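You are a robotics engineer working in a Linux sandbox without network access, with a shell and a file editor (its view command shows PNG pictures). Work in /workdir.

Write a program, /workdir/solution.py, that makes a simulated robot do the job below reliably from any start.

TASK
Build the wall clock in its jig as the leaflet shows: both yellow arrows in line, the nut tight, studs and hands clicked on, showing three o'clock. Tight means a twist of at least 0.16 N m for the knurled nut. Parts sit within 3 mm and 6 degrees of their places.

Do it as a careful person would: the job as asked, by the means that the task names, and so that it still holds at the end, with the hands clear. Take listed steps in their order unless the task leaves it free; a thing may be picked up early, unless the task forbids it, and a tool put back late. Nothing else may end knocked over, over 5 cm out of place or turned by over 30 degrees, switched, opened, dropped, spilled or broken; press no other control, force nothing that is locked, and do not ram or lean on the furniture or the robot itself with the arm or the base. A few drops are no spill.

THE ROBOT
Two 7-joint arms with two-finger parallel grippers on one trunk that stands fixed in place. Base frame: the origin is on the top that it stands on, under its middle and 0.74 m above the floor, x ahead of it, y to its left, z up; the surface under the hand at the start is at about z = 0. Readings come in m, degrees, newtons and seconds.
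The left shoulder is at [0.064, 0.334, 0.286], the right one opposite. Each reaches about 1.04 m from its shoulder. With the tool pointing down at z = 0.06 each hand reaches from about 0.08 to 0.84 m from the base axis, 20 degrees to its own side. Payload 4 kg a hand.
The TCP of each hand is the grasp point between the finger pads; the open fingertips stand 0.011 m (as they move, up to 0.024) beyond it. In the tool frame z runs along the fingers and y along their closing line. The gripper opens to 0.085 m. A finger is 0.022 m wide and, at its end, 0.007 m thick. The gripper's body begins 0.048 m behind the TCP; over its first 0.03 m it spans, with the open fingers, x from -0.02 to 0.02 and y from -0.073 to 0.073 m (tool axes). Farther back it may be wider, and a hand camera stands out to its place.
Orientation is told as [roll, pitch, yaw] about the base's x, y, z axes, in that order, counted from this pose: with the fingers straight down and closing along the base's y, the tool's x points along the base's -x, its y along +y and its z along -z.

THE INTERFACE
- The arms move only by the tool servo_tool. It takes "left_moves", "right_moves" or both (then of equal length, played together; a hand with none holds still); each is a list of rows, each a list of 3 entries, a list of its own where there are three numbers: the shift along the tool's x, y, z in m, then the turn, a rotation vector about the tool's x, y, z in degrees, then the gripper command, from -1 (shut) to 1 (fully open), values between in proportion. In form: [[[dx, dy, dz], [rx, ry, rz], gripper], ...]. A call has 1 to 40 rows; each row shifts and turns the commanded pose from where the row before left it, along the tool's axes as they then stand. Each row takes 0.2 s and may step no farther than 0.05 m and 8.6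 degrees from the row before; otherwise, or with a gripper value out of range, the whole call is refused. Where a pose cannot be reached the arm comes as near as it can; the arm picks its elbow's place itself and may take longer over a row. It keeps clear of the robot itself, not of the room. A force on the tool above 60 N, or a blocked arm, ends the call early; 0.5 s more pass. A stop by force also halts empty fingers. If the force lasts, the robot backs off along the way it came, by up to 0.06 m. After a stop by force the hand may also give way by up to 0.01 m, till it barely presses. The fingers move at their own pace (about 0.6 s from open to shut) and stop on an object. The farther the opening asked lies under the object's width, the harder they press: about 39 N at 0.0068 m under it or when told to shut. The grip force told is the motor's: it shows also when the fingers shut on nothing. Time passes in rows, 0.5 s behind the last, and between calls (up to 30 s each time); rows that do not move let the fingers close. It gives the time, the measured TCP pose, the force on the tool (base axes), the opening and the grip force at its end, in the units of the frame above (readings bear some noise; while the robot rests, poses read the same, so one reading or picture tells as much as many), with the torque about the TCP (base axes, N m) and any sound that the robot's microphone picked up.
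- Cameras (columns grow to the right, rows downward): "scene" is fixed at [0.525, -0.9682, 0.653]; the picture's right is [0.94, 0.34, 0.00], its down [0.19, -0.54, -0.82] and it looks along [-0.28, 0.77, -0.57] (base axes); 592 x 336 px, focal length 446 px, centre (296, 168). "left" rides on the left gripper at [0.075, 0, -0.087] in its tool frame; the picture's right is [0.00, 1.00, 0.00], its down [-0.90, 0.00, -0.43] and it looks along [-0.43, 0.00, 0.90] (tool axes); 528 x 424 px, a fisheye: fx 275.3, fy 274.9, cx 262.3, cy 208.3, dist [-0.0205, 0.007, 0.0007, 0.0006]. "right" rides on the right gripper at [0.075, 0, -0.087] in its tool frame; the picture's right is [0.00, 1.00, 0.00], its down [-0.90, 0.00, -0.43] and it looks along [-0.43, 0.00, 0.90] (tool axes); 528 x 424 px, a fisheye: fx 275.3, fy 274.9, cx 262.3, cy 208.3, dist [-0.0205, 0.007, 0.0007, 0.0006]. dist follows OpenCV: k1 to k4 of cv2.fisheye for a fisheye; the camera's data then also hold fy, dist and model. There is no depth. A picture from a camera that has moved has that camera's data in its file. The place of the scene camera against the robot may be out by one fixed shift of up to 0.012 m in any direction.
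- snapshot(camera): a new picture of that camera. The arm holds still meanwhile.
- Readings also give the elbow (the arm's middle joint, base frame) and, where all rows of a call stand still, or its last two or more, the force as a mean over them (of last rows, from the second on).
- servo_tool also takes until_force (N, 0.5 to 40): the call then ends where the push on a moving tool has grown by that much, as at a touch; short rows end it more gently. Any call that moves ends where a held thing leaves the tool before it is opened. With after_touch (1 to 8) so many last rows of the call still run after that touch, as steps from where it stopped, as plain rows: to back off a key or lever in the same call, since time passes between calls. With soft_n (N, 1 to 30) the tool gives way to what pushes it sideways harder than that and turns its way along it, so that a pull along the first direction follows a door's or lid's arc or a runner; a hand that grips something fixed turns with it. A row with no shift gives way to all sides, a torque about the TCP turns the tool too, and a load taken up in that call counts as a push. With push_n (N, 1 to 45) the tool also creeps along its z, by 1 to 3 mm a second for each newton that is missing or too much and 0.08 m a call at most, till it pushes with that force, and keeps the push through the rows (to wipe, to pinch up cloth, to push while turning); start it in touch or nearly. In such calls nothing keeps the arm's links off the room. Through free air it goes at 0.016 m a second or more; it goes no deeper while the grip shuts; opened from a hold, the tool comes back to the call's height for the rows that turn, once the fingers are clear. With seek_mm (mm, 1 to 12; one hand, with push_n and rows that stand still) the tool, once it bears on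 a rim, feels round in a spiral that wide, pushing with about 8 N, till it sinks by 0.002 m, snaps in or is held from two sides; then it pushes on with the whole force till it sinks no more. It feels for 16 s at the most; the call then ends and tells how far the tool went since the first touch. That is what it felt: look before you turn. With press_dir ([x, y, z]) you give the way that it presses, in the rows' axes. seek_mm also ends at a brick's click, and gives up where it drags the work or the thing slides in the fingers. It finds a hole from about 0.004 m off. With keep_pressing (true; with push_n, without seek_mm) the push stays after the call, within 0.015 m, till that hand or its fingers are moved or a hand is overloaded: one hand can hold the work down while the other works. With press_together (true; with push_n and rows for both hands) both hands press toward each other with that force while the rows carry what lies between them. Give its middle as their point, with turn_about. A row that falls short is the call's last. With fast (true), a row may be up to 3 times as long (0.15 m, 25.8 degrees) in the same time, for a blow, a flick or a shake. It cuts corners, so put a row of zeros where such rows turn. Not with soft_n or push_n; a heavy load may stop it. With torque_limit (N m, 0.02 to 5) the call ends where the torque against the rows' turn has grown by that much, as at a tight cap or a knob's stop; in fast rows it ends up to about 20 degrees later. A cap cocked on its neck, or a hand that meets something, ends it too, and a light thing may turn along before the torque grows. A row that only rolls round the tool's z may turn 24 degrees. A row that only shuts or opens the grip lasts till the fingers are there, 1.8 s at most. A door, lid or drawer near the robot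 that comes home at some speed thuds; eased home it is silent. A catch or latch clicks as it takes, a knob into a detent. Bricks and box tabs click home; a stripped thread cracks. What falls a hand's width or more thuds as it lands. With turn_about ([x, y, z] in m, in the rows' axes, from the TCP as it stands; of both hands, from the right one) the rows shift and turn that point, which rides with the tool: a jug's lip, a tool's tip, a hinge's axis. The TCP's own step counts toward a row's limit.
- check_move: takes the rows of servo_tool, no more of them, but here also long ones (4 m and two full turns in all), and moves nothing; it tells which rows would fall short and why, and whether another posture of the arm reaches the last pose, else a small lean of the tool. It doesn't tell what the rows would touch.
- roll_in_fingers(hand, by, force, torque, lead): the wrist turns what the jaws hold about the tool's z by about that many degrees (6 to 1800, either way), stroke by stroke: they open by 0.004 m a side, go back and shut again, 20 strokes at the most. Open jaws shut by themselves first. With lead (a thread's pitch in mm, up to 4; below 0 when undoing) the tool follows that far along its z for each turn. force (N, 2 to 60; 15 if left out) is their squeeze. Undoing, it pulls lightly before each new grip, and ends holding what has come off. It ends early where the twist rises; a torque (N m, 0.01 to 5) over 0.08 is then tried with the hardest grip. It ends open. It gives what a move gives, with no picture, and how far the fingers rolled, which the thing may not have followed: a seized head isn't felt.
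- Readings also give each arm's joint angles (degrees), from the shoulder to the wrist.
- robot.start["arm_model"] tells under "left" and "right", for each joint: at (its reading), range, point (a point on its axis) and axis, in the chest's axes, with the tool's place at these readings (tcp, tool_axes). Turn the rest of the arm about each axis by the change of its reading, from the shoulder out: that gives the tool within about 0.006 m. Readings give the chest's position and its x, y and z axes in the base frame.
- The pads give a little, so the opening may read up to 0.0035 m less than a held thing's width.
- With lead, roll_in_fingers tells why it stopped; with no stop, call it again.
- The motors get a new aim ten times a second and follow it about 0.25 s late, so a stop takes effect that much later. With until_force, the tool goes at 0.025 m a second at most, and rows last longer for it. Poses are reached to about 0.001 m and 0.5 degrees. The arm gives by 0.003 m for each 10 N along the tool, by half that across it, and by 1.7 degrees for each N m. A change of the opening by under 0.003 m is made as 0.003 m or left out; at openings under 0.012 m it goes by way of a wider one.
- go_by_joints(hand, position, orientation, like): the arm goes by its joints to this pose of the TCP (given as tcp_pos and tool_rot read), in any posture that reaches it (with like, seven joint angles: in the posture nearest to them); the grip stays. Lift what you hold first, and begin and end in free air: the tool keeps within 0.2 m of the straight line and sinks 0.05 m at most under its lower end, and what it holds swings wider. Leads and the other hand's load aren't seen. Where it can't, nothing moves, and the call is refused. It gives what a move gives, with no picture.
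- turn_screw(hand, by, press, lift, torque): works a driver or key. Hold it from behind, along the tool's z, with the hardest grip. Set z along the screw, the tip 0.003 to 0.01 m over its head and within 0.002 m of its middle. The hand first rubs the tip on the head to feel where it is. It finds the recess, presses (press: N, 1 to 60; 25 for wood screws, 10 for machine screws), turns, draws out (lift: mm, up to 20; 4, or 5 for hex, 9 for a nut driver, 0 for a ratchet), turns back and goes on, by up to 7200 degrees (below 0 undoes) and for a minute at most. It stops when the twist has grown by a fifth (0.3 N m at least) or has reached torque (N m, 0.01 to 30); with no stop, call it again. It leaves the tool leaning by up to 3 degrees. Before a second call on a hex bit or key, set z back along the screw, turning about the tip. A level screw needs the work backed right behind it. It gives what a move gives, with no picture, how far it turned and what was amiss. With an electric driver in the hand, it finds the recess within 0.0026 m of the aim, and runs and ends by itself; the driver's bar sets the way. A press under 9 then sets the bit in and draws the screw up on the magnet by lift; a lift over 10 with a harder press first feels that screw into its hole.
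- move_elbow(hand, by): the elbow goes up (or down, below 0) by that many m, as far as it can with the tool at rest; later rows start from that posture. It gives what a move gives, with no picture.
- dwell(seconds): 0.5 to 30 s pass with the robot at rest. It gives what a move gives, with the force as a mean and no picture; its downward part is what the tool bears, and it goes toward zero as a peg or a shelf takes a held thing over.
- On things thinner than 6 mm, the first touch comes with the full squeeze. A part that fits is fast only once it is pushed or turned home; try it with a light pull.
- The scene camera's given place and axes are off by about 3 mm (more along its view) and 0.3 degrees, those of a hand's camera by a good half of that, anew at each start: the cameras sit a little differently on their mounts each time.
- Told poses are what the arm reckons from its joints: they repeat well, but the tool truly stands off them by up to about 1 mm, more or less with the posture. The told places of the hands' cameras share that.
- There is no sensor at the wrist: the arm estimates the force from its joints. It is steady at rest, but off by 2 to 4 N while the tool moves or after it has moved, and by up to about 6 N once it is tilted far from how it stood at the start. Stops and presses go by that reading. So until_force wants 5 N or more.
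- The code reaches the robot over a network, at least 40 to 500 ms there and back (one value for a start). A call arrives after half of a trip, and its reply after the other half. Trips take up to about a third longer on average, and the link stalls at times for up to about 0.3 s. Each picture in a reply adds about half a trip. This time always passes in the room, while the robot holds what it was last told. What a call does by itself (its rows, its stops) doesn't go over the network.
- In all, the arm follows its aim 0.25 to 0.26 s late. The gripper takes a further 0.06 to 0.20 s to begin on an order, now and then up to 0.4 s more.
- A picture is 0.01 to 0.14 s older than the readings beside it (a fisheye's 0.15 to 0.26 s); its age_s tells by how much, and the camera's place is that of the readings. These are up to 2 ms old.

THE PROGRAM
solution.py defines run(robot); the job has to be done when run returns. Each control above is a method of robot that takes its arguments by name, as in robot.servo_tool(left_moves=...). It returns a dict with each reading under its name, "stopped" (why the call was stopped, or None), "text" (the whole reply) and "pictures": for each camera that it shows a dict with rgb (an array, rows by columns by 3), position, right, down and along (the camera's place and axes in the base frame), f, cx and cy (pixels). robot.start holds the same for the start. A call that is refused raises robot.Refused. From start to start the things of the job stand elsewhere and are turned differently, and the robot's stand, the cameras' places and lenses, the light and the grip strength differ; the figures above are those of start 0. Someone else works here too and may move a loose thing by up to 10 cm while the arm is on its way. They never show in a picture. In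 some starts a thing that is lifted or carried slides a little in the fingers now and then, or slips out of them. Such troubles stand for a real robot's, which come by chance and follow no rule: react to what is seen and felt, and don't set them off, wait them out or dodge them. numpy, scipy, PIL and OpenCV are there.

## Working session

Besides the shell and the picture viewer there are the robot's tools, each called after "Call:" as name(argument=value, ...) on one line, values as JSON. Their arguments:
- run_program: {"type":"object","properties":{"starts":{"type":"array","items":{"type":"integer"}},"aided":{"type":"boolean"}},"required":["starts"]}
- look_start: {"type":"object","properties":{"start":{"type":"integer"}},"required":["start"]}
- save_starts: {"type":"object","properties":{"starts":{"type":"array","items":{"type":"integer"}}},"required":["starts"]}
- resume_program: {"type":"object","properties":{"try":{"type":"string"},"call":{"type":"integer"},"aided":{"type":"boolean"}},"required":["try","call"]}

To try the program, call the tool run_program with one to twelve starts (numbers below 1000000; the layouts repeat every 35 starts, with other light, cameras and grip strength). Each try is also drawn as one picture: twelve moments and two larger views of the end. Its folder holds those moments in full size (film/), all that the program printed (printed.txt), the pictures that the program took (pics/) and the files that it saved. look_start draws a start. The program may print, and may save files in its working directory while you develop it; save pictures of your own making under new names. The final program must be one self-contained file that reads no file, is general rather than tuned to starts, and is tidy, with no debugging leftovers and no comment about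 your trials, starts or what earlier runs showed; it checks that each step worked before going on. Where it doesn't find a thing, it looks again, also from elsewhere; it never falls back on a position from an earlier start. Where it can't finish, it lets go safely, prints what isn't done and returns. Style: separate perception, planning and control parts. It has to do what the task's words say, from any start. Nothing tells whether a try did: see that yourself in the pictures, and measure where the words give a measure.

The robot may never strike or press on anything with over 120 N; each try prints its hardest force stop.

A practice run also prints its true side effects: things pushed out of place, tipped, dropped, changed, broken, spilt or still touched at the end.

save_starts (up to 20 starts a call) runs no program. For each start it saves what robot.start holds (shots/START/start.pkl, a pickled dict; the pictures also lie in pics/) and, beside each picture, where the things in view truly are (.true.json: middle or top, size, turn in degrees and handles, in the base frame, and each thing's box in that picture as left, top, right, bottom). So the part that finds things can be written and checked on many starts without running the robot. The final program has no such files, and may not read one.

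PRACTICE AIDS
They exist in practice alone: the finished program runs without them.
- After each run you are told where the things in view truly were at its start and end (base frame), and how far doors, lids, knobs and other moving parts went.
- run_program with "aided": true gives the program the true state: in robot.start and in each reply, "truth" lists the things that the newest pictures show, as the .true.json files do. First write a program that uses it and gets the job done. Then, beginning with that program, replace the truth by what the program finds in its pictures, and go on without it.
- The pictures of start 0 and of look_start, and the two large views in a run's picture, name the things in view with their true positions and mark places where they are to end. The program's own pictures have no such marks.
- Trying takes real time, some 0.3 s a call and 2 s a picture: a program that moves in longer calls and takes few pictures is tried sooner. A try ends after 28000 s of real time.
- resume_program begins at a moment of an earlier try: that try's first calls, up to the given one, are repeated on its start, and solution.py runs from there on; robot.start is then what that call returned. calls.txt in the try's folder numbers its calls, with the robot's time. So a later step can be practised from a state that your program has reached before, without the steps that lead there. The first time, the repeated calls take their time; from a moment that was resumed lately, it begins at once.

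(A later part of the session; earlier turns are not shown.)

```bash
cd /workdir && cat src/50_scene.py; cat exp/dev.py
```

```text
# ======================================================================================
# Perception: what is known of the scene
# ======================================================================================

SURE, LENIENCE = 0.08, 0.75


class Part:
    """A part with its pose. Trust is how well pictures bore it out; it sinks as tries on it fail."""

    def __init__(self, kind, pose, trust=1.0, measured=True):
        self.kind, self.pose, self.trust, self.measured = kind, pose, trust, measured

    @property
    def body(self):
        return self.kind.shape, self.pose

    @property
    def middle(self):
        return self.pose.apply(self.kind.middle)

    def covers(self, point, eye):
        """Whether the part lies on the line of sight through a point."""
        beyond = point + unit(point - eye) * 0.03
        return self.kind.shape.hides(self.pose.local(eye), self.pose.local([beyond]), 2.2 * MM)[0]


class Scene:
    """The fixtures, the parts that lie about, and the parts that are built in."""

    def __init__(self):
        self.jig = self.leaflet = None
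        self.room = [(TABLE, Pose()), (UNSEEN, Pose()), *TRUNK]
        self.fixtures = []
        self.loose = []
        self.built = []
        self.last_stops, self.failures, self.false_alarms = [], [], []

    def furnish(self, jig, leaflet):
        self.jig, self.leaflet = jig, leaflet
        self.room = [(TABLE, Pose()), (LEAFLET_STAND, leaflet), (BACK_WALL, Pose(leaflet.p, jig.R)),
                     (SIDE_WALL, jig), *TRUNK]
        self.fixtures = [(JIG, jig)]

    def lying(self, kind):
        """The loose parts of a kind, the most trusted first."""
        return sorted((part for part in self.loose if part.kind is kind), key=lambda part: -part.trust)

    def wanted(self, kind):
        """How many parts of a kind are still to be built in."""
        return kind.count - sum(part.kind is kind for part in self.built)

    def missing(self, kind):
        """How many of the wanted parts of a kind haven't been found for sure."""
        return max(0, self.wanted(kind) - sum(part.trust > kind.least_score + SURE for part in self.lying(kind)))

    def failures_at(self, part):
        """How often a part has been tried in vain where it lies."""
        return sum(apart(part.middle, place) < 4 * MM for place in self.failures)

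    def supports(self):
        """What small parts may lie on or be hidden by."""
        return self.fixtures + [part.body for part in self.built + self.lying(DISC_KIND)]

    def screens(self):
        """What stands high enough to hide parts from above."""
        return self.room[1:] + [body for body in self.supports() if body[0] not in (TRAY, RACK)]

    def bodies(self, but=None):
        return self.room + self.fixtures + [part.body for part in self.built + self.loose if part is not but]

    def ground(self, points):
        """The height of what lies under each point."""
        tops = [(shape.top_under(pose.local(points)), pose.p[2]) for shape, pose in self.supports()]
        return np.max([np.where(top > 0, top + level, 0.0) for top, level in tops], 0)

    def over_hole(self, point):
        """Whether a point lies over one of the disc's holes, whose rings look much like white studs."""
        holes = np.array(list(HOUR_SPOTS.values())) * MM
        return any(apart(pose.apply(holes), point).min() < 8 * MM for shape, pose in self.supports() if shape is DISC)

    def settled(self, kind, pose):
        """A measured pose, lowered or raised onto what the part nearly rests on."""
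        feet = pose.apply(kind.feet)
        gap = (feet[:, 2] - self.ground(feet)).min()
        return pose.raised(-gap) if abs(gap) < 2.6 * MM else pose

    @property
    def base(self):
        """What the next parts are built onto: the movement, and later the disc."""
        return [part for part in self.built if part.kind in (MOVEMENT_KIND, DISC_KIND)][-1]

    @property
    def shaft(self):
        return self.built[0].pose

    def refit_clock(self, view, screens=()):
        """Follows the clock, which has some play in its jig, in a picture; tells whether that showed it."""
        def refit(shape, part, guesses, play, twist):
            hiding = [*screens, *(other.body for other in self.built
                                  if other is not part and not (shape is STUD_RING and other.kind in STUD_KINDS))]
            return max((fit_outline(shape, guess, [view], (play, play, 0.1), (0.05, 0.05, twist), screens=hiding,
                                    reaches=(reach, 0.6 * reach, 3, 2, 1.5, 1.5)) for guess, reach in guesses),
                       key=lambda fit: fit.score)

        def follow(part, fit, parts):
            motion = Pose.level([*fit.pose.p[:2], part.pose.p[2]], fit.pose.yaw) @ part.pose.inverse()
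            for each in parts:
                each.pose = motion @ each.pose

        movement, base = self.built[0], self.base
        if base is not movement:
            disc = refit(DISC, base, [(base.pose, 4), (base.pose, 12)], 3, 3)
            if disc.score < 0.35:
                return False
            follow(base, disc, self.built)
            studs = None if self.wanted(WHITE_KIND) else refit(STUD_RING, base, [(base.pose, 4), (base.pose, 8)], 0.5, 3)
            if studs and studs.score > 0.35 and studs.length > 80:
                follow(base, studs, self.built)
        guesses = [(movement.pose.shifted(offset), 4) for offset in [0 * X, *(2 * MM * COMPASS[::2])]]
        shaft = refit(SHAFT, movement, guesses, 2, 0.05)
        seen = shaft.score > 0.42 and shaft.length > 15 and apart(shaft.pose.p, base.pose.p) < (
            4 * MM if base is movement else 2 * MM)
        if seen:
            follow(movement, shaft, [part for part in self.built if part.kind not in (DISC_KIND, *STUD_KINDS)])
        return seen or base is not movement

    def confirm(self, part, view):
        """Brings a loose part's pose up to date from one picture; tells whether it may still be there."""
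        look, kind = CloseLook([view], self.supports()), part.kind
        points = part.pose.apply(kind.shape.points)
        if view.shows(points + unit(view.camera.p - points) * 4 * MM, self.supports()).mean() < 0.55:
            return True
        fit = max((look.judge(kind, fit_outline(
            kind.shape, part.pose, [view], (2, 2, 0.1), (0.1, 0.1, 8), reaches=(reach, 3, 2, 1.5, 1.5),
            screens=self.supports(), tint=finish.tint).pose, finish)
            for reach in (3, 7) for finish in (kind.finish, Finish(None, kind.finish.hue))), key=lambda fit: fit.score)
        part.measured = fit.score > 0.65 * kind.least_score
        if part.measured:
            part.pose = fit.pose
            return True
        self.false_alarms.append(part.middle)
        return any(apart(part.middle, place) < 4 * MM for place in self.false_alarms[:-1])

    def find_on_seat(self, kind, seat, views):
        """The best fit for a part that sits on its seat or stands straight above it."""
        look = CloseLook(views, self.supports())
        play = 2.5 if kind is MOVEMENT_KIND else 0.4
        return max((look.judge(kind, fit_outline(
            kind.shape, seat.raised(height * MM), views, (play, play, 1), (0.3, 0.3, 4), screens=self.supports(),
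            reaches=(2 + 2 * play, 3, 2, 1.5, 1.5), tint=kind.finish.tint).pose)
            for height in range(0, 3 if kind is MOVEMENT_KIND else 24, 2)), key=lambda fit: fit.score)

    def find_hand(self, kind, seat, views):
        """The best fit for a hand on its seat, whichever way it points."""
        look = CloseLook(views, [body for body in self.supports() if body[0] is not kind.shape])
        guesses = [seat @ Pose.level(Z * 0, yaw) for yaw in range(-42, 43, 3)]
        return max((look.judge(kind, fit_outline(kind.shape, guess, views, (0.7, 0.7, 0.3), (0.3, 0.3, 4),
                                                 screens=look.supports, tint=kind.finish.tint).pose)
                    for guess in guesses), key=lambda fit: fit.score)

    def take_stock(self, views, place, radius, hints=(), lenient=False):
        """Brings the list of loose parts round a place into line with close pictures of it.

        Hints are parts that may lie there, roughly as given. Less proof will do where a part lay before, or if lenient.
        """
        look, eye = CloseLook(views, self.supports()), views[0].camera.p
        plans = [Plan(view, place, radius + 0.045, self.room[1:]) for view in views]

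        def within(point, slack=0.0):
            return apart(point, place) < radius + slack and all(
                view.shows(point[None] + unit(view.camera.p - point) * 0.016, self.screens())[0] for view in views)

        def rivals(kind):
            """The parts whose place in the pictures a part of this kind can't share."""
            built = [part for part in self.built if part.kind in STUD_KINDS + HAND_KINDS
                     or (part.kind.two_sided and kind in STUD_KINDS)]
            return built + [part for part in self.loose if part.kind is not DISC_KIND]

        def fits_for(kind, others):
            """Fits for the parts of a kind that were known or hinted at, and for those that show from above."""
            fits = [look.judge(kind, look.refine(kind, part.pose)) for part in stale if part.kind is kind]
            leads = [(match.score, match.pose, plan.view) for plan in plans
                     for match in plan.matches(kind.shape, kind.middle, usual_rests(kind), kind.finish, kind.count + 2)
                     if match.score > 0.3 and within(match.pose.apply(kind.middle), 0.008)]
            leads += [(0.0, part.pose, views[0]) for part in hints if part.kind is kind]
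            for score, pose, view in sorted(leads, key=lambda lead: -lead[0]):
                if not any(part.covers(pose.apply(kind.middle), view.camera.p) for part in others) and (
                        score == 0.0 or look.glimpse(kind, pose, view) > 0.5 * kind.least_score):
                    fits.append(look.recognise(kind, pose, view.camera.p))
                    others = others + [Part(kind, fits[-1].pose)] * (fits[-1].score > kind.least_score + SURE)
            return fits

        def believed(kind, fit):
            """The part that a fit stands for; None if it isn't borne out well enough."""
            part = Part(kind, fit.pose, fit.score * look.likelihood(kind, fit.pose) ** 0.2)
            earlier = [other for other in known if other.kind is kind and apart(other.middle, part.middle) < 0.02]
            if kind.two_sided and earlier and earlier[0].pose.axis @ part.pose.axis < 0:
                part.pose = kind.turned_over(part.pose)
            part.pose, part.trust = self.settled(kind, part.pose), part.trust * 0.85 ** self.failures_at(part)
            bar = kind.least_score + 0.2 * self.over_hole(part.pose.p)
            return part if part.trust > bar * (LENIENCE if earlier or lenient else 1.0) else None

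        known, stale = self.loose, [part for part in self.loose if part.kind is not DISC_KIND and within(part.middle)]
        self.loose = [part for part in known if part not in stale]
        found = []
        for kind in filter(self.missing, SMALL_KINDS):
            plain = [part for _, part in found if part.trust > 0.55 and part.kind.radius > 1.3 * kind.radius]
            parts = [(look.merit(kind, fit), believed(kind, fit)) for fit in fits_for(kind, rivals(kind) + plain)]
            found += [(merit, part) for merit, part in parts if part]
        for _, part in sorted(found, key=lambda entry: -entry[0]):
            if not any(part.covers(other.middle, eye) or other.covers(part.middle, eye) for other in rivals(part.kind)):
                self.loose.append(part)


def find_hole(view, seat, screens):
    """The middle of the hole at a stud's seat, as far as a picture shows it better than the whole disc does."""
    fit = fit_outline(HOLE_RING, seat, [view], (1, 1, 0.05), (0.01,) * 3, reaches=(3, 2, 1.5, 1.5), screens=screens)
    return fit.pose.p if fit.score > 0.33 and fit.length > 35 and apart(fit.pose.p, seat.p) < 1.6 * MM else seat.p


def measure_load(view, load):
    """A held part's pose in the tool frame, as it shows between the fingers; it may have slid down in them."""
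    look, kind = CloseLook([view], []), load.kind
    swing = (6, 4, 3) if kind in WASHER_KINDS else (0.4, 2.5, 3)

    def option(slide, spin, reach, tint):
        guess = (view.tool @ load.pose @ Pose.level(Z * 0, spin)).raised(-slide * MM)
        pose = fit_outline(kind.shape, guess, [view], (2, 0.4, 0.3 + 0.1 * slide), swing, view.tool.R,
                           (reach, 3, 2, 1.5, 1.5), tint=tint).pose
        fit = Fit(view.tool.inverse() @ pose, look.judge(kind, pose, Finish(tint)).score)
        return fit.score * np.exp(-(apart(pose.p, guess.p) / (6 * MM)) ** 2) * (0.85 if slide or spin else 1.0), fit

    slides = () if kind in WASHER_KINDS else np.arange(2, min(10, kind.shape.high[2] / MM - 1), 2)
    spins = (-12, -8, -4, 4, 8, 12) if kind in HAND_KINDS else ()
    starts = [(0, 0, 3), (0, 0, 7), *((slide, 0, 3) for slide in slides), *((0, spin, 3) for spin in spins)]
    return max((option(*start, tint) for start in starts for tint in {None, kind.finish.tint}),
               key=lambda entry: entry[0])[1]


class Survey:
    """Pictures from high up of the table round a place, and the spots in them that may hold a part."""

    SHARP = 1.75 * MM

    def __init__(self, scene, centre, radius, spin=0.0):
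        self.scene, self.centre, self.radius, self.spin = scene, centre, radius, spin
        self.views, self.aims, self.checked = [], [], collections.defaultdict(list)
        self._matches = {}

    def next_aim(self):
        """Where to point the camera next; None once all has been seen."""
        ticks = np.arange(-self.radius, self.radius, 0.03)
        cells = np.stack(np.meshgrid(self.centre[0] + ticks, self.centre[1] + ticks, [0.012]), -1).reshape(-1, 3)
        cells = cells[(apart(cells, self.centre) < self.radius) & (cells[:, 0] > -0.05)]
        for shape, pose in self.scene.room[1:] + self.scene.supports():
            for height in (0.006, 0.045):
                cells = cells[shape.distance(pose.local(cells + Z * height)) > 4 * MM]
        for aim in self.aims:
            cells = cells[apart(cells, aim) > 0.07]
        for view in self.views:
            near = np.linalg.norm(cells - view.camera.p, axis=1) < self.SHARP * view.focal[0]
            cells = cells[~(view.shows(cells, self.scene.screens()) & near)]
        if not len(cells):
            return None
        worth = np.exp(-(apart(cells, self.centre) / (0.6 * self.radius)) ** 2)
        gain = np.exp(-(apart(cells[:, None], cells) / 0.13) ** 2) @ worth
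        self.aims.append(cells[gain.argmax()] * [1.0, 1.0, 0.0])
        return self.aims[-1]

    def _redraw(self, view):
        plans = [Plan(view, view.at_height(view.centre - [0, 60], 0.012), 0.33, self.scene.screens())]
        if self.scene.built:
            top = self.scene.ground(self.scene.jig.apply([[0.04, 0.0, 0.075]]))[0]
            plans.append(Plan(view, self.scene.jig.p + Z * (top + 0.006), 0.1, self.scene.room[1:]))
        return plans

    def _match(self, view, kind):
        matches = [match for plan in self._redraw(view)
                   for match in plan.matches(kind.shape, kind.middle, usual_rests(kind), kind.finish, 6 + kind.count)]
        look = CloseLook([view], [])
        return [Fit(match.pose, (match.score + look.glimpse(kind, match.pose, view)) / 2) for match in matches]

    def best_sighting(self, kind, in_vain):
        """The most promising sighting of a kind that hasn't had a close look yet, as a part; nil trust if none.

        Spots that have been looked at in vain before count for less.
        """
        def weighed(match):
            visits = sum(apart(match.pose.apply(kind.middle), spot) < 0.015 for spot in in_vain)
            return Part(kind, match.pose, match.score * 0.8 ** (visits + 2 * self.scene.over_hole(match.pose.p)))

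        known = [part for part in self.scene.loose + self.scene.built if part.kind in SMALL_KINDS]
        self._matches.update({(view, kind): self._match(view, kind) for view in self.views
                              if (view, kind) not in self._matches})
        sightings = [(weighed(match), view) for view in self.views for match in self._matches[view, kind]]
        for part, view in sorted(sightings, key=lambda sighting: -sighting[0].trust):
            if (apart(part.middle, self.centre) < self.radius
                    and all(apart(part.middle, spot) > 0.02 for spot in self.checked[kind])
                    and not any(other.covers(part.middle, view.camera.p) for other in known)):
                return part
        return Part(kind, Pose(), 0.0)
_job_run = run
def things_true(rec):
    t = rec.last_truth or []
    return t.get('things', t) if isinstance(t, dict) else t
def jl(scene, p): return np.round(scene.jig.local(p) * 1000, 1)
def desc(scene, part): return f"{part.kind.name}@{jl(scene, part.pose.p)} tilt {part.pose.tilt:.0f} yaw {wrap((heading(part.pose.axis) if part.kind.spins else part.pose.yaw) - scene.jig.yaw):.1f} tr {part.trust:.2f}"
def state_of(job):
    sc = job.scene; P = lambda p: (p.p, p.R); names = {id(v): k for k, v in globals().items() if isinstance(v, (Shape, Kind))}
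    return dict(jig=P(sc.jig), leaflet=P(sc.room[1][1]), fixtures=[(names[id(s)], P(p)) for s, p in sc.fixtures],
                loose=[(names[id(p.kind)], P(p.pose), p.trust, p.measured) for p in sc.loose], built=[(names[id(p.kind)], P(p.pose)) for p in sc.built],
                mounts=[P(a.mount) for a in (job.crew.left, job.crew.right)], todo=len(job.todo), active=job.crew.active.hand,
                parked=[a.hand for a in job.crew.parked], joints=[a.joints for a in (job.crew.left, job.crew.right)], call=job.crew.rig.robot.n)
def trace(cls, name, before=None, after=None):
    f = getattr(cls, name)
    def g(*a, **k):
        if before: say(before(*a, **k))
        t = time.process_time(); r = f(*a, **k)
        if after: say(after(r, *a, **k), f'cpu {time.process_time() - t:.1f}')
        return r
    setattr(cls, name, g)
JOB = []
def _ckpt(job, seat):
    pickle.dump(state_of(job), open(f'state{job.crew.rig.robot.n:04d}.pkl', 'wb'))
    return f"== {seat.name} t={job.crew.rig.readings['time_s']:.0f} call {job.crew.rig.robot.n}"
trace(Job, '_install', _ckpt)
def _save(): pickle.dump(state_of(JOB[0]), open(f'state{JOB[0].crew.rig.robot.n:04d}.pkl', 'wb')); return ''
trace(Job, '_clear_jig', lambda job: _save() + f"== clear t={job.crew.rig.readings['time_s']:.0f} call {job.crew.rig.robot.n}")
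trace(GraspPlanner, 'stroke', None, lambda r, s, part: '> stroke ' + (f"{r[0].hand} from {jl(s.scene, r[2].start.p)} way {np.round(s.scene.jig.R.T @ r[2].way * 1000)} open {r[2].opening} press {r[2].press}" if r else 'none'))
trace(Scene, 'find_hand', None, lambda r, s, k, seat, v: f"> hand {v[0].name} {k.name} score {r.score:.2f} yaw {wrap(r.pose.yaw - seat.yaw):.1f}")
trace(Handler, '_straighten', None, lambda r, *a: f"> straighten {r}")
trace(Handler, 'carry_out', lambda s, t: _save() + f"> move {desc(s.scene, t.part)} -> {t.goal.name if isinstance(t.goal, Seat) else 'rest ' + str(t.goal.tilt)} {t.arm.hand} cost {t.cost:.1f} slant {t.grasp.slant:.0f} spare {t.grasp.spare * 1000:.1f} w {t.grasp.grip.width * 1000:.1f}")
trace(Handler, 'shove', lambda s, part: _save() + f"> shove {desc(s.scene, part)}", lambda r, s, part: f"> shoved {r}")
trace(Handler, 'finish', lambda s, seat, part: f"> finish {desc(s.scene, part)}")
trace(Scene, 'confirm', None, lambda r, s, part, v: f"> confirm {v.name} {r} {desc(s, part)}")
trace(Scene, 'refit_clock', None, lambda r, s, v, *a: f"> refit {v.name} {r} {desc(s, s.base)}")
trace(Scene, 'find_on_seat', None, lambda r, s, k, seat, v: f"> onseat {[x.name for x in v]} {k.name} score {r.score:.2f} off {np.round(seat.local(r.pose.p) * 1000, 1)} yaw {wrap(r.pose.yaw - seat.yaw):.1f}")
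trace(Scene, 'take_stock', None, lambda r, s, vs, place, rad, hints: f"> stock {[v.name for v in vs]} at {jl(s, place)}: {[f'{h.kind.name[:4]} {h.trust:.2f}' for h in hints]} " + '; '.join(desc(s, p) for p in s.loose if apart(p.middle, place) < rad + 0.02))
trace(Finder, '_search', lambda s, kind, place, spared: f"> search {kind.name} missing {s.scene.missing(kind)} spared {spared}")
trace(Finder, 'take_inventory', None, lambda r, s: '> inventory ' + ' '.join(f"{k.name}:{len(s.scene.lying(k))}" for k in SMALL_KINDS + [DISC_KIND]) + f" fixtures {len(s.scene.fixtures)}")
trace(DiscCarrier, '_see', None, lambda r, s, guess: f"> disc seen {jl(s.scene, r.p)} yaw {wrap(r.yaw - s.scene.jig.yaw):.1f} tilt {r.tilt:.1f} guess {jl(s.scene, guess.p)}")
_ml = measure_load
def measure_load(view, load):
    f = _ml(view, load); say(f"> load {view.name} {load.kind.name} score {f.score:.2f} shift {np.round((f.pose.p - load.pose.p) * 1000, 1)} turn {np.round(turn_vector(f.pose.R @ load.pose.R.T), 1)}"); return f
_init = Job.__init__
def _job_init(s, robot): _init(s, robot); JOB.append(s)
Job.__init__ = _job_init
SAID = collections.Counter()
class Abort(Exception): pass
def print(*a):
    say('!!', *a, f"(call {JOB[0].crew.rig.robot.n})"); key = a, len(JOB[0].todo); SAID[key] += 1
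    if SAID[key] >= (2 if 'in sight' in a[0] else 5): raise Abort('repeated')
_call = Rig.call
def call(s, control, **k):
    if s.readings['time_s'] > TIME_CAP and not SAID['cap']: SAID['cap'] = 1; raise Abort('time')
    return _call(s, control, **k)
Rig.call = call
TIME_CAP = 3100
def run(robot):
    rec = Rec(robot)
    try: _job_run(rec)
    except Abort as e: say('!! ABORT', e)
    except Exception: say('!! CRASH', traceback.format_exc())
    job = JOB[0]; say('!! END', job.crew.rig.readings['time_s'], 'cpu', time.process_time(), 'MB', __import__('resource').getrusage(0).ru_maxrss // 1024)
    try: job.crew.look_at(job.scene.jig.p + Z * 0.095, (0.2, 0.24))
    except Exception as e: say('no last look', e)
```

```bash
cd /workdir && cat src/60_kinematics.py; cat tools/sim.py; cat tools/dev.py
```

```text
# ======================================================================================
# Planning: kinematics, clearance and routes
# ======================================================================================

JOINT_MARGIN = 3.0
SWING_TO_MAST, FARTHEST_LEAN_BACK, REARMOST = 112.0, -35.0, -0.06
CRUISE_HEIGHTS = (0.15, 0.25, 0.36)
SIGHT = np.array([-np.sin(np.radians(13.0)), 0.0, np.cos(np.radians(13.0))])


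def tool_down(camera_side, lean=0.0):
    """The tool's axes with the fingers down, leaning toward the side on which the camera rides."""
    return turn(Z, camera_side + 180.0) @ DOWN @ turn(Y, lean)


def viewpoint(target, distance, axes):
    """The tool's pose from which its camera sees a target clear of the fingers."""
    return Pose(target - axes @ (MOUNT.p + distance * SIGHT), axes)


class Chain:
    """The joints of one arm (degrees), from the shoulder to the wrist."""

    def __init__(self, start, hand):
        model = start["arm_model"][hand]
        chest = Pose(start["chest position"], orthonormal(np.array(start["chest axes"], float).T))
        self.limits = np.array(model["range"], float)
        self.limits[0, 1] = min(self.limits[0, 1], SWING_TO_MAST)
        self._anchor(chest @ Pose(model["tcp"], orthonormal(np.array(model["tool_axes"], float).T)),
                     chest.apply(model["point"]), unit(np.array(model["axis"], float) @ chest.R.T))
        self._anchor(*self.forward(-np.array(model["at"], float)))
        self.shoulder = np.r_[self.points[0, :2], self.points[1, 2]]
        self.upper, self.lower = np.diff(self.points[1::2, 2])
        self.wrist_to_tool = self.tool.p[2] - self.points[5, 2]
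        self.senses = np.sign(self.axes.sum(1))
        self.shunned = []

    def _anchor(self, tool, points, axes):
        self.tool, self.points, self.axes = tool, points, axes
        self.spin = np.cross(np.eye(3)[None], axes[:, None])
        self.spin_twice = self.spin @ self.spin

    def forward(self, joints):
        """The tool's pose, a point on each joint's axis, and these axes."""
        angles = np.radians(joints)[:, None, None]
        steps = np.eye(3) + np.sin(angles) * self.spin + (1 - np.cos(angles)) * self.spin_twice
        rotation, shift = np.eye(3), np.zeros(3)
        points, axes = np.empty((7, 3)), np.empty((7, 3))
        for i, step in enumerate(steps):
            points[i], axes[i] = rotation @ self.points[i] + shift, rotation @ self.axes[i]
            rotation = rotation @ step
            shift = points[i] - rotation @ self.points[i]
        return Pose(shift, rotation) @ self.tool, points, axes

    def margin(self, joints):
        return float(np.minimum(joints - self.limits[:, 0], self.limits[:, 1] - joints).min())

    def track(self, joints, goal, margin=JOINT_MARGIN):
        """The joints that reach a near goal with the least motion, as the arm does it; else None."""
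        for _ in range(12):
            tool, points, axes = self.forward(joints)
            swing = goal.R @ tool.R.T
            error = np.r_[goal.p - tool.p, 0.15 * (swing - swing.T)[(2, 0, 1), (1, 2, 0)]]
            if np.linalg.norm(error) < 0.3 * MM:
                return joints if self.margin(joints) >= margin else None
            jacobian = np.vstack([np.cross(axes, tool.p - points).T, 0.3 * axes.T])
            step = np.degrees(jacobian.T @ np.linalg.solve(jacobian @ jacobian.T + 1e-5 * np.eye(6), error))
            joints = joints + step * min(1.0, 15.0 / np.abs(step).max())
        return None

    def follow(self, joints, goals):
        """The postures along straight tool moves through the goals; None if the arm can't follow."""
        trail, here = [], self.forward(joints)[0]
        margin = JOINT_MARGIN if self.margin(joints) >= JOINT_MARGIN else self.margin(joints) - 2.0
        for goal in goals:
            distance, angle = here.gap(goal)
            count = int(max(distance / 0.025, angle / 10.0)) + 1
            for share in np.arange(1, count + 1) / count:
                before, joints = joints, self.track(joints, here.toward(goal, share), margin)
                if joints is None or np.abs(joints - before).max() > 25.0:
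                    return None
                trail.append(joints)
            here = goal
        return trail

    def _rough_postures(self, goal, swivel):
        reach = goal.p - goal.axis * self.wrist_to_tool - self.shoulder
        cosine = (reach @ reach - self.upper ** 2 - self.lower ** 2) / (2 * self.upper * self.lower)
        if abs(cosine) >= 1.0:
            return
        elbow = np.degrees(np.arccos(cosine))
        folded = turn(Z, swivel) @ (self.upper * Z + self.lower * turn(Y, elbow) @ Z)
        ahead = reach[0] ** 2 + reach[1] ** 2 - folded[1] ** 2
        if ahead <= 0.0:
            return
        lean = np.degrees(np.arctan2(np.sqrt(ahead), reach[2]) - np.arctan2(folded[0], folded[2]))
        base = wrap(heading(reach) - heading([np.sqrt(ahead), folded[1]]))
        forearm = turn(Z, base) @ turn(Y, lean) @ turn(Z, swivel) @ turn(Y, elbow)
        wrist = forearm.T @ goal.R @ self.tool.R.T
        bend = angle_between(wrist[:, 2], Z)
        for sense in (1.0, -1.0):
            roll = heading(sense * wrist[:, 2])
            spin = heading((turn(Y, -sense * bend) @ turn(Z, -roll) @ wrist)[:, 0])
            yield np.array([base, lean, swivel, elbow, roll, sense * bend, spin]) * self.senses

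    def strain(self, joints):
        """How awkward a posture is: twisted limbs, joints near their stops, or trouble with one like it."""
        room = np.minimum(joints - self.limits[:, 0], self.limits[:, 1] - joints)
        twist = np.array([max(0.0, joints[0] - 65) / 40, joints[2] / 60, joints[4] / 130, 0.7 * (joints[5] < 10)])
        troubles = sum(np.abs(joints - other)[:6].max() < 20 for other, _ in self.shunned)
        return float(twist @ twist + 2 * (np.maximum(0.0, 1 - room / 20) ** 2).sum() + 1.5 * troubles)

    def shun(self, joints, here):
        """Notes a posture that the robot didn't go into from another."""
        self.shunned.append((joints, min(12.0, np.abs(joints - here)[:6].max() / 2)))

    def is_shunned(self, joints):
        return any(np.abs(joints - other)[:6].max() < radius for other, radius in self.shunned)

    def effort(self, joints, posture):
        """What it costs to go from one posture into another."""
        return self.strain(posture) + float(np.abs(posture - joints).max()) / 150.0

    def postures(self, goal, swivels=(0, 25, -25, 50, -50, 75, -75)):
        """Postures that put the tool at the goal, the easiest first."""
        rough = [joints for swivel in swivels for joints in self._rough_postures(goal, swivel)
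                 if self.margin(joints) > 0.0]
        for joints in sorted(rough, key=self.strain):
            exact = self.track(joints, goal)
            if exact is not None:
                yield exact

    @staticmethod
    def tucked(base, spin):
        """A posture with the hand high and drawn in."""
        return np.array([base, -25.0, 0.0, 68.0, 0.0, 108.0, np.clip(spin, -160.0, 160.0)])

    def limbs(self, joints):
        """The tool's pose and points along the middle of the arm's links."""
        tool, points, _ = self.forward(joints)
        corners = np.array([points[1], points[3], points[5], tool.p - tool.axis * 0.19])
        shares = np.linspace(0.0, 1.0, 9)[1:, None, None]
        return tool, (corners[:-1] + (corners[1:] - corners[:-1]) * shares).reshape(-1, 3)

    def bodies(self, joints, radius=56):
        """The arm as an obstacle."""
        tool, points, _ = self.forward(joints)
        corners = [points[1], points[3], points[5], tool.p - tool.axis * 0.15]
        return [*(upright(pair, radius) for pair in zip(corners, corners[1:])), (hand_bulk(), tool)]


@functools.lru_cache(maxsize=None)
def hand_bulk():
    return Shape(finger_solids(FULL_OPENING, 42, 10) + palm_solids(FULL_OPENING, 15), spacing=500)


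@functools.lru_cache(maxsize=None)
def _hand_probes(opening_mm, margin, closing):
    opening = opening_mm * MM
    fingers = [solid.skin(3 if solid.high > 0 else 8) for solid in finger_solids(opening, closing, margin)]
    return np.vstack(fingers + [solid.skin(14) for solid in palm_solids(opening, margin + 3)])


def hand_probes(opening, margin, closing=0.0):
    """Points on the hand's surface (tool frame), grown by a margin, with the pads swept inward by closing (mm)."""
    return _hand_probes(round(opening / MM), margin, closing)


def touches(points, bodies, radius=0.0):
    """Whether any point comes within the radius of any body (shape, pose)."""
    middle = points.mean(0)
    spread = np.linalg.norm(points - middle, axis=1).max() + radius
    for shape, pose in bodies:
        centre = pose.local(middle)
        if (centre < shape.low - spread).any() or (centre > shape.high + spread).any():
            continue
        local = pose.local(points)
        near = local[((local > shape.low - radius) & (local < shape.high + radius)).all(1)]
        if len(near) and shape.distance(near).min() < radius:
            return True
    return False


class Mover:
    """An arm with its hand and load among obstacles."""

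    LINK_RADIUS, LINK_MARGIN = 0.054, 0.008
    TRAVEL_MARGIN = 0.008
    STRIDE = np.array([3.0, 3.0, 4.0, 4.0, 8.0, 8.0, 10.0])

    def __init__(self, chain, bodies, probes):
        self.chain, self.bodies, self.probes = chain, bodies, probes
        self.column = upright([chain.shoulder - Z * 0.09, chain.shoulder + Z * 0.06], 75)

    def hand_fits(self, tool, margin=0.0, probes=None):
        return not touches(tool.apply(self.probes if probes is None else probes), [*self.bodies, self.column], margin)

    def hand_passes(self, tools, margin, probes=None):
        """Whether the hand fits all along a straight move through some poses."""
        between = (first.toward(second, share) for first, second in zip(tools, tools[1:])
                   for share in np.linspace(0.0, 1.0, int(first.gap(second)[0] / 0.012) + 2)[1:-1])
        return all(self.hand_fits(tool, margin, probes) for tool in itertools.chain(tools, between))

    def links_fit(self, joints, margin=LINK_MARGIN):
        return not (self.chain.is_shunned(joints)
                    or touches(self.chain.limbs(joints)[1], self.bodies, self.LINK_RADIUS + margin))

    def fits(self, joints):
        return self.links_fit(joints) and self.hand_fits(self.chain.forward(joints)[0], self.TRAVEL_MARGIN)

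    def can_go_on(self, joints, onward, margin=LINK_MARGIN):
        trail = self.chain.follow(joints, onward)
        return trail is not None and all(self.links_fit(posture, margin) for posture in [joints, *trail])

    def posture_for(self, goal, onward=()):
        """A free posture at the goal from which the tool can move on through further poses."""
        for joints in itertools.islice(self.chain.postures(goal), 6):
            if self.can_go_on(joints, onward):
                return joints
        return None

    def _sweep(self, joints, target):
        """The legs and postures of a move by joints, cut up so that the tool keeps near its line."""
        count = int(np.abs(target - joints).max() / 5.0) + 2
        trail = list(np.linspace(joints, target, count + 1))
        places = np.array([self.chain.forward(posture)[0].p for posture in trail])
        stray = np.linalg.norm(places - np.linspace(places[0], places[-1], len(places)), axis=1).max()
        if stray < 0.15 and places[:, 2].min() > min(places[0, 2], places[-1, 2]) - 0.035:
            return [target], trail[1:]
        (first_legs, first), (last_legs, last) = (self._sweep(*ends) for ends in (
            (joints, trail[count // 2]), (trail[count // 2], target)))
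        return first_legs + last_legs, first + last

    def _trace(self, joints, stops):
        """Checks a way through poses (straight moves) and postures (moves by joints)."""
        legs, trail = [], [joints]
        for stop in stops:
            if isinstance(stop, Pose):
                new_legs, part = [stop], self.chain.follow(trail[-1], [stop])
            else:
                new_legs, part = self._sweep(trail[-1], stop)
            if part is None:
                return None, None
            legs, trail = legs + new_legs, trail + part
        return legs, trail

    def _is_clear(self, joints, ends, extra=0.0):
        """Whether a posture on a route is clear of everything, with room to spare away from the route's ends."""
        tool = self.chain.forward(joints)[0]
        room = min(self.TRAVEL_MARGIN + extra, np.linalg.norm(ends - tool.p, axis=1).min() / 8)
        return self.links_fit(joints, extra) and self.hand_fits(tool, room)

    def _strides(self, joints, target, ends):
        """The postures on the direct way of the joints to a target, as far as it is clear."""
        steps = np.linspace(joints, target, int(np.abs((target - joints) / self.STRIDE).max()) + 2)[1:]
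        return list(itertools.takewhile(lambda step: self._is_clear(step, ends, 0.002), steps))

    def _explore(self, start, goal, ends, chance):
        """Postures that link two others, found by growing a tree of clear moves from each; None if they don't meet."""
        anchors = np.array([start, goal, *(self.chain.tucked(end[0], end[6]) for end in (start, goal))])
        low, high = (self.chain.limits + [JOINT_MARGIN, -JOINT_MARGIN]).T
        low[1] = min(FARTHEST_LEAN_BACK, start[1], goal[1])
        trees = [[[start]], [[goal]]]

        def grow(tree, target):
            path = min(tree, key=lambda path: np.linalg.norm((path[-1] - target) / self.STRIDE))
            steps = self._strides(path[-1], target, ends)
            tree += [path + [step] for step in steps[::-3]]
            return path + steps[-1:]

        def linked(first, second):
            return any(np.allclose(step, second) for step in self._strides(first, second, ends)[-1:])

        for round_ in range(200):
            target = chance.dirichlet([0.5] * 4) @ anchors + chance.normal(0, 30, 7)
            first = grow(trees[round_ % 2], np.clip(target, low, high))
            second = grow(trees[1 - round_ % 2], first[-1])
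            if np.allclose(first[-1], second[-1]):
                path, kept = (first + second[-2::-1])[::-1 if round_ % 2 else 1], [0]
                while kept[-1] < len(path) - 1:
                    shortcuts = (i for i in range(len(path) - 1, kept[-1], -1) if linked(path[kept[-1]], path[i]))
                    kept.append(next(shortcuts, kept[-1] + 1))
                return [path[i] for i in kept[1:]]
        return None

    def route(self, joints, posture, onward=(), exact=False):
        """Legs (poses for straight moves, postures for moves by joints) to a posture's pose, or None.

        Unless exact, the arm may arrive in another posture that serves as well.
        """
        here, goal = self.chain.forward(joints)[0], self.chain.forward(posture)[0]
        ends = np.array([here.p, goal.p])

        def above(pose, height):
            return pose.raised(max(0.0, height - pose.p[2]))

        def climbs(start, pose):
            trails = [self.chain.follow(start, [above(pose, height)]) for height in (0.0, *CRUISE_HEIGHTS)]
            return [(self.chain.forward(trail[-1])[0], trail[-1]) for trail in trails
                    if trail and all(self._is_clear(step, ends) for step in trail[1:])]

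        def ways():
            for height in () if exact else (0.0, *CRUISE_HEIGHTS[:2]):
                yield [above(here, height), above(goal, height), goal]
            pairs = sorted(itertools.product(climbs(joints, here), climbs(posture, goal)),
                           key=lambda pair: pair[0][0].p[2] + pair[1][0].p[2])
            tucked = [self.chain.tucked(end[0], end[6]) for end in (joints, posture)]
            for via, ((rise, _), (_, fall)) in itertools.product(([], tucked[1:], tucked[:1], tucked), pairs):
                yield [rise, *via, fall, goal]
            chance = np.random.default_rng(len(self.chain.shunned))
            for (rise, risen), (_, fall) in pairs[:1] + pairs[-2:]:
                via = self._explore(risen, fall, ends, chance)
                if via:
                    yield [rise, *via, goal]

        for stops in ways():
            legs, trail = self._trace(joints, stops)
            if (trail and self.chain.strain(trail[-1]) < self.chain.strain(posture) + 0.5
                    and self.can_go_on(trail[-1], onward, 0.002) and all(self._is_clear(step, ends) for step in trail[2:])):
                return legs
        return None
"""sim.py RUNINDEX...: the job on a kinematic stand-in with ideal perception (scenes of run 021)"""
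exec(open('/workdir/tools/data.py').read())
for f in sorted(glob.glob('/workdir/src/[7-9]*.py')): exec(compile(open(f).read(),f,'exec'))
out={**pickle.load(open('/tmp/t10_0.pkl','rb')),**pickle.load(open('/tmp/t10_1.pkl','rb'))}; KK={k.name:k for k in KN.values()}
class Fake:
    class Refused(Exception): pass
    def __init__(s,st):
        s.start=start(st); s.d=dict(s.start); s.c={h:Chain(s.start,h) for h in('left','right')}
        s.q={h:np.array(s.start[h+'_joint angles']) for h in s.c}; s.n=0; s.rolls=0; s.ground=lambda P:0*P[:,2]
    def rep(s,**k):
        s.n+=1
        for h in s.c:
            T=s.c[h].forward(s.q[h])[0]; s.d[h+'_tcp_pos']=T.p.tolist(); s.d[h+'_tool_rot']=Rotation.from_matrix(T.R@DOWN).as_euler('xyz',degrees=True).round(1).tolist(); s.d[h+'_joint angles']=s.q[h].tolist()
        return {**s.d,'text':'snap','stopped':None,**k}
    def servo_tool(s,**kw):
        hit=None
        for h in s.c:
            rows=kw.get(h+'_moves')
            if not rows: continue
            T=s.c[h].forward(s.q[h])[0]
            for d,r,g in rows:
                assert np.linalg.norm(d)<=0.05 and np.linalg.norm(r)<=(24 if r[0]==r[1]==0 else 8.6) and len(rows)<=40,(d,r,len(rows))
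                T=T@Pose(d,Rotation.from_rotvec(r,degrees=True).as_matrix()); s.d[h+'_width']=(g+1)/2*0.085
                w=s.d[h+'_width']; P=T.apply([[x*.011,y*(w/2+e),fingertip(w)] for x in(-1,1) for y in(-1,1) for e in(0,.0075)]); dz=(s.ground(P)-P[:,2]).max()
                if 0<dz<.004 and 'until_force' in kw: T=T.raised(dz); hit='touch'
                q=s.c[h].track(s.q[h],T)
                if q is not None: s.q[h]=q
                if hit: break
        s.d['time_s']+=0.9+0.2*len(kw.get('left_moves') or kw.get('right_moves'))
        return s.rep(stopped=hit)
    def go_by_joints(s,hand,position,orientation,like):
        s.d['time_s']+=max(2.6,np.abs(s.q[hand]-like).max()/20); s.q[hand]=np.array(like); return s.rep()
    def roll_in_fingers(s,**k): s.rolls+=1; s.d['time_s']+=30; return s.rep(stopped='twist' if s.rolls>5 else None)
    def __getattr__(s,n): s.d['time_s']+=1; return lambda **k: s.rep()
Arm.holds=lambda s,w:True; Arm.is_laden=True
def stock(s,views,place,radius,hints):
    for p in list(s.loose):
        if apart(p.middle,place)<radius and not p.measured:
            pose=p.pose
            if p.kind in HAND_KINDS and abs(pose.tilt-TOPPLING)<2: pose=Pose.level(pose.p*[1,1,0],pose.yaw)
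            f=pose.apply(p.kind.feet); pose=pose.raised(-(f[:,2]-s.ground(f)).min()); s.loose.remove(p); s.loose.append(Part(p.kind,pose,0.8))
Scene.take_stock=stock; Scene.confirm=lambda s,p,v:True; Scene.refit_clock=lambda s,*a:True; Scene.find_on_seat=lambda s,k,p,v:Fit(p,1)
measure_load=lambda v,l:Fit(l.pose,1); measure_disc=lambda v,p,*a:Fit(p,1)
fit_outline=lambda sh,g,*a,**k:Fit(g.raised(max(0,.052-g.p[2])),1)
find_hole=lambda v,seat,sc:seat.p; _yaw=itertools.cycle((6,0)); Scene.find_hand=lambda s,k,p,v:Fit(p@Pose.level(Z*0,next(_yaw)),1)
_sv=Handler.shove
def sv(s,part):
    plan=s.planner.stroke(part); r=_sv(s,part); print('  shove',r,part.kind.name,np.round(s.scene.jig.local(part.middle)*1000),round(part.pose.tilt),round(heading(part.pose.axis)-s.scene.jig.yaw),plan and (np.round(s.scene.jig.R.T@plan[2].way*1000),plan[2].opening,plan[2].press))
    if r: part.pose=part.pose.shifted(plan[2].way*(0.5 if plan[2].press else 0.85))
    return r
Handler.shove=sv
_ck=Handler._check; _n=itertools.count()
def ck(s,arm,seat,part,ok):
    if seat.kind in STUD_KINDS and next(_n)==2: return s.finish(seat,part)
    _ck(s,arm,seat,part,ok)
Handler._check=ck
Finder._search=lambda *a:None; Handler._press=lambda s,arm,seat,part:s._build_in(part,seat.pose)
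_co=Handler.carry_out
def co(s,t):
    g=t.goal; J=s.scene.jig
    if os.environ.get('V'): print(' ',t.part.kind.name,'at',np.round(J.local(t.part.middle)*1000),'tilt %.0f'%t.part.pose.tilt,'->',g.name if isinstance(g,Seat) else f'rest {g.tilt}',t.arm.hand,'cost %.1f slant %.0f spare %.1f'%(t.cost,t.grasp.slant,t.grasp.spare*1000),flush=True)
    _co(s,t)
Handler.carry_out=co
_sh=Handler.shove
import os
for i in sys.argv[1:]:
    r='021_start'+i; d,sc0=scene_of(r); f=Fake(int(i)); job=Job(f); sc=job.scene; sc.__dict__.update(sc0.__dict__); f.ground=sc.ground; t=time.time()
    sc.fixtures.append((PEDESTAL,Pose(sc.loose[0].pose.p*[1,1,0])))
    sc.loose+=[Part(KK[n],Pose(p,Rr),tr) for n,p,Rr,tr in out[r][0] if n!='disc']
    job.todo=[s for n,s in enumerate(job.todo) if sum(x.kind is s.kind for x in job.todo[:n])<len(sc.lying(s.kind))]
    job.finder.find_jig=job.finder.take_inventory=lambda:True
    try: job.prepare(); job.build()
    except Setback as e: print('giving up',e)
    job.withdraw(); print(i,'todo',[s.name for s in job.todo],'sim %.0f s, calls %d, cpu %.0f'%(f.d['time_s'],f.n,time.time()-t),flush=True)
import glob, pickle, sys, json, time
for f in sorted(glob.glob('/workdir/src/[1-6]*.py')): exec(compile(open(f).read(),f,'exec'))
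sys.path.insert(0,'/workdir/tools')
from mont import mont
np.set_printoptions(suppress=True,linewidth=160)
def load(run,name): return pickle.load(open(f'/workdir/runs/{run}/{name}.pkl','rb'))
def start(s): return pickle.load(open(f'/workdir/shots/{s}/start.pkl','rb'))
M0=Pose(MOUNT.p+np.array([-0.72,-0.41,-0.6])*MM, MOUNT.R@turn([0.27,-0.146,-0.04],0.31).T)
def oldview(run,name,mount=None):
    d=load(run,name); h=d['cam']
    T=Pose(d[h+'_tcp_pos'],Rotation.from_euler('xyz',d[h+'_tool_rot'],degrees=True).as_matrix()@DOWN)
    v=View(d['pic'],T@(mount or M0),T,d[h+'_width']); v.raw=d['pic']['rgb']; return v
def show(view,items=(),ctr=None,n=40,k=6,gamma=0.8,edges=True):
    """crop round 3D point ctr with outlines of (shape,pose)"""
    im=(getattr(view,'raw',None)/255. if hasattr(view,'raw') else view.rgb)[...,::-1]
    im=(255*np.clip(im/max(0.4,np.percentile(im,99.5)),0,1)**gamma).astype(np.uint8)
    if ctr is None: x0=y0=0
    else:
        u=view.project(np.asarray(ctr,float)); x0,y0=int(np.clip(u[0],0,im.shape[1]))-n,int(np.clip(u[1],0,im.shape[0]))-n
        im=cv2.copyMakeBorder(im,n,n,n,n,0)[y0+n:y0+3*n,x0+n:x0+3*n]
    im=cv2.resize(im,None,fx=k,fy=k,interpolation=cv2.INTER_CUBIC)
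    for it in items:
        e=Edges(view,it[0],it[1],1.5,tint=it[2] if len(it)>2 else None)
        if len(e.points)==0: continue
        for p,a in zip(e.pixels,e.agreement()):
            q=(p-(x0,y0)+0.5)*k-0.5
            cv2.circle(im,(int(round(q[0])),int(round(q[1]))),1 if k>=2 else 0,(0,255,0) if a>0.4 else (255,0,255),-1)
    return im
def tri(views,pix):
    A=np.zeros((3,3)); b=np.zeros(3)
    for v,u in zip(views,pix):
        d=v.ray(np.array(u,float)); M=np.eye(3)-np.outer(d,d); A+=M; b+=M@v.camera.p
    return np.linalg.solve(A,b)
def measure(make,x0,views,sig=None,reaches=(4,3,2,1.5,1.5,1.5),tint=None):
    """make(x)->list of (shape,pose); fits parameters x by edges (sample counts must not change for small steps)"""
    x=np.array(x0,float); sig=np.full(len(x),3.0) if sig is None else np.array(sig,float)
    for reach in reaches:
        H=np.diag(sig**-2.0); g=-(x-x0)/sig**2; base=make(x); alt=[make(x+np.eye(len(x))[i]*1e-4) for i in range(len(x))]
        for j,(sh,po) in enumerate(base):
            W=po.apply(sh.points); dW=np.array([(a[j][1].apply(a[j][0].points)-W)/1e-4 if len(a[j][0].points)==len(W) else W*0 for a in alt])
            for v in views:
                e=Edges(v,sh,po,reach,[b for i,b in enumerate(base) if i!=j],tint)
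                if not len(e.points): continue
                idx=np.argmin(((e.points[:,None]-W[None])**2).sum(-1),1)
                J=np.einsum('pnk,nk->np',dW[:,idx],e.gradient); w=e.weights(0.6*reach)
                H+=J.T@(J*w[:,None]); g+=J.T@(w*e.offsets)
        x+=np.linalg.solve(H,g)
    return x
def labview(run,name):
    d=load(run,name); v=View(d['pic'],Pose(*d['cam']),Pose(*d['tool']),d['opening']); v.raw=d['pic']['rgb']; return v
def recview(run,name):
    d=load(run,name); pic=dict(d['pic']); pic['rgb']=cv2.imdecode(pic.pop('png'),-1)
    v=View(pic,Pose(*d['cam']),Pose(*d['tool']),d['opening']); v.raw=pic['rgb']; v.truth=d['truth']; v.name=name; v.hand=d['hand']; return v
def state(run,call=None):
    fs=sorted(glob.glob(f'/workdir/runs/{run}/state*.pkl'))
    if call is not None: fs=[f for f in fs if int(f[-8:-4])<=call] or fs[:1]
    d=pickle.load(open(fs[-1],'rb')); G=globals(); sc=Scene(); sc.furnish(Pose(*d['jig']),Pose(*d['leaflet']))
    sc.fixtures=[(G[n],Pose(*p)) for n,p in d['fixtures']]; sc.loose=[Part(G[n],Pose(*p),t,m) for n,p,t,m in d['loose']]; sc.built=[Part(G[n],Pose(*p)) for n,p in d['built']]
    sc.saved=d; return sc
def tr(view,name=''):
    t=view.truth or []; t=t.get('things',t) if isinstance(t,dict) else t
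    return [x for x in t if name in x['name']]
def grid(ims,cols,path='/workdir/v/a.png'):
    h=max(i.shape[0] for i in ims); w=max(i.shape[1] for i in ims); rows=(len(ims)+cols-1)//cols; out=np.zeros((rows*h,cols*w,3),np.uint8)
    for n,i in enumerate(ims): out[n//cols*h:n//cols*h+i.shape[0],n%cols*w:n%cols*w+i.shape[1]]=i
    cv2.imwrite(path,out)
def label(im,t): cv2.putText(im,t,(4,14),0,0.45,(0,255,255),1); return im
TN={'clock movement':MOVEMENT_KIND,'rubber washer':RUBBER_KIND,'steel washer':STEEL_KIND,'knurled nut':NUT_KIND,'gold hour stud':GOLD_KIND,'white hour stud':WHITE_KIND,'hour hand':HOUR_KIND,'minute hand':MINUTE_KIND}
def stocks(run):
    import re; out=[]
    for l in open(f'/workdir/runs/{run}/log.txt'):
        m=re.match(r"> stock (\[.*?\]) at \[(.*?)\]",l)
        if m: out.append((eval(m[1]),np.array(m[2].split(),float)*MM))
    return out
def crew_of(run,call):
    """a Crew standing as it did at the checkpoint before a call (for planning only)"""
    G=globals()
    if 'Crew' not in G:
        for f in sorted(glob.glob('/workdir/src/[7-9]*.py')): exec(compile(open(f).read(),f,'exec'),G)
    sc=state(run,call); st=dict(start(int(run.split('start')[1])%35))
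    class R: start=st
    cr=Crew(Rig(R),sc)
    import re; qs=dict(zip('lr',sc.saved['joints']))
    for l in open(f'/workdir/runs/{run}/log.txt'):
        m=re.match(r'  #(\d+) ',l)
        if m and sc.saved['call']<int(m[1])<=call:
            for h,w,q in re.findall(r' ([lr]) n=\d+ .*?w=([\d.]+) .*?q=\[(.*?)\]',l): qs[h]=np.array(q.split(),float); cr.rig.readings[{'l':'left','r':'right'}[h]+'_width']=float(w)
    for a,q,m in zip((cr.left,cr.right),qs.values(),sc.saved['mounts']):
        T=a.chain.forward(q)[0]; a.mount=Pose(*m)
        cr.rig.readings.update({a.hand+'_joint angles':q,a.hand+'_tcp_pos':T.p,a.hand+'_tool_rot':Rotation.from_matrix(T.R@DOWN).as_euler('xyz',degrees=True)})
        if a.hand in sc.saved['parked']: cr.parked.add(a)
        if a.hand==sc.saved['active']: cr.active=a
    return cr
def who(points,bodies,radius=0):
    names={id(v):k for k,v in globals().items() if isinstance(v,Shape)}
    return [names.get(id(b[0]),n) for n,b in enumerate(bodies) if touches(points,[b],radius)]
def why(cr,part,goal,spare=0.006,n=8):
    pl=GraspPlanner(cr); part.pose=tidy_pose(part.kind,part.pose); gs=sorted(pl._grasps(part,goal,spare),key=lambda g:g[0]); print(len(gs),'grasps')
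    for arm in cr.arms():
        m=cr.planner(arm,but=part); res=collections.Counter()
        for c,g in gs:
            T=part.pose@g.tool; hit=set().union(*[who(p.apply(g.probes),m.bodies+[m.column]) for p in (T,backed(T,.02),backed(T,.045),T.raised(LIFT))])
            if hit: res['hand '+str(hit)]+=1; continue
            qs=list(arm.chain.postures(backed(T,STAND_OFF)))
            if not qs: res['no posture']+=1; continue
            q=m.posture_for(backed(T,STAND_OFF),[T,T.raised(LIFT)])
            if q is None: res['links '+str(who(arm.chain.limbs(qs[0])[1],m.bodies,m.LINK_RADIUS+.008))]+=1; continue
            res['ok' if any(pl.landings(m,goal,g,q)) else 'no landing']+=1
        print(arm.hand,res.most_common(n),'bodies',len(m.bodies))
def escape(cr,arm,q=None):
    m=cr.mover(arm); q=arm.joints if q is None else q; T,l=arm.chain.limbs(q)
    print(arm.hand,np.round(q),'at',np.round(T.p*1000),'lean %.0f'%angle_between(T.axis,-Z),'links',who(l,m.bodies,m.LINK_RADIUS),who(l,m.bodies,m.LINK_RADIUS+.008),'hand',who(T.apply(m.probes),m.bodies+[m.column]),who(T.apply(m.probes),m.bodies+[m.column],0.008))
    for h in (0.02,0.05,0.1,0.2,0.3):
        t=arm.chain.follow(q,[T.raised(h)])
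        if t is None: print('   up',h,'no follow'); break
        T2,l2=arm.chain.limbs(t[-1]); print('   up',h,who(l2,m.bodies,m.LINK_RADIUS),who(T2.apply(m.probes),m.bodies+[m.column],0.008))
```

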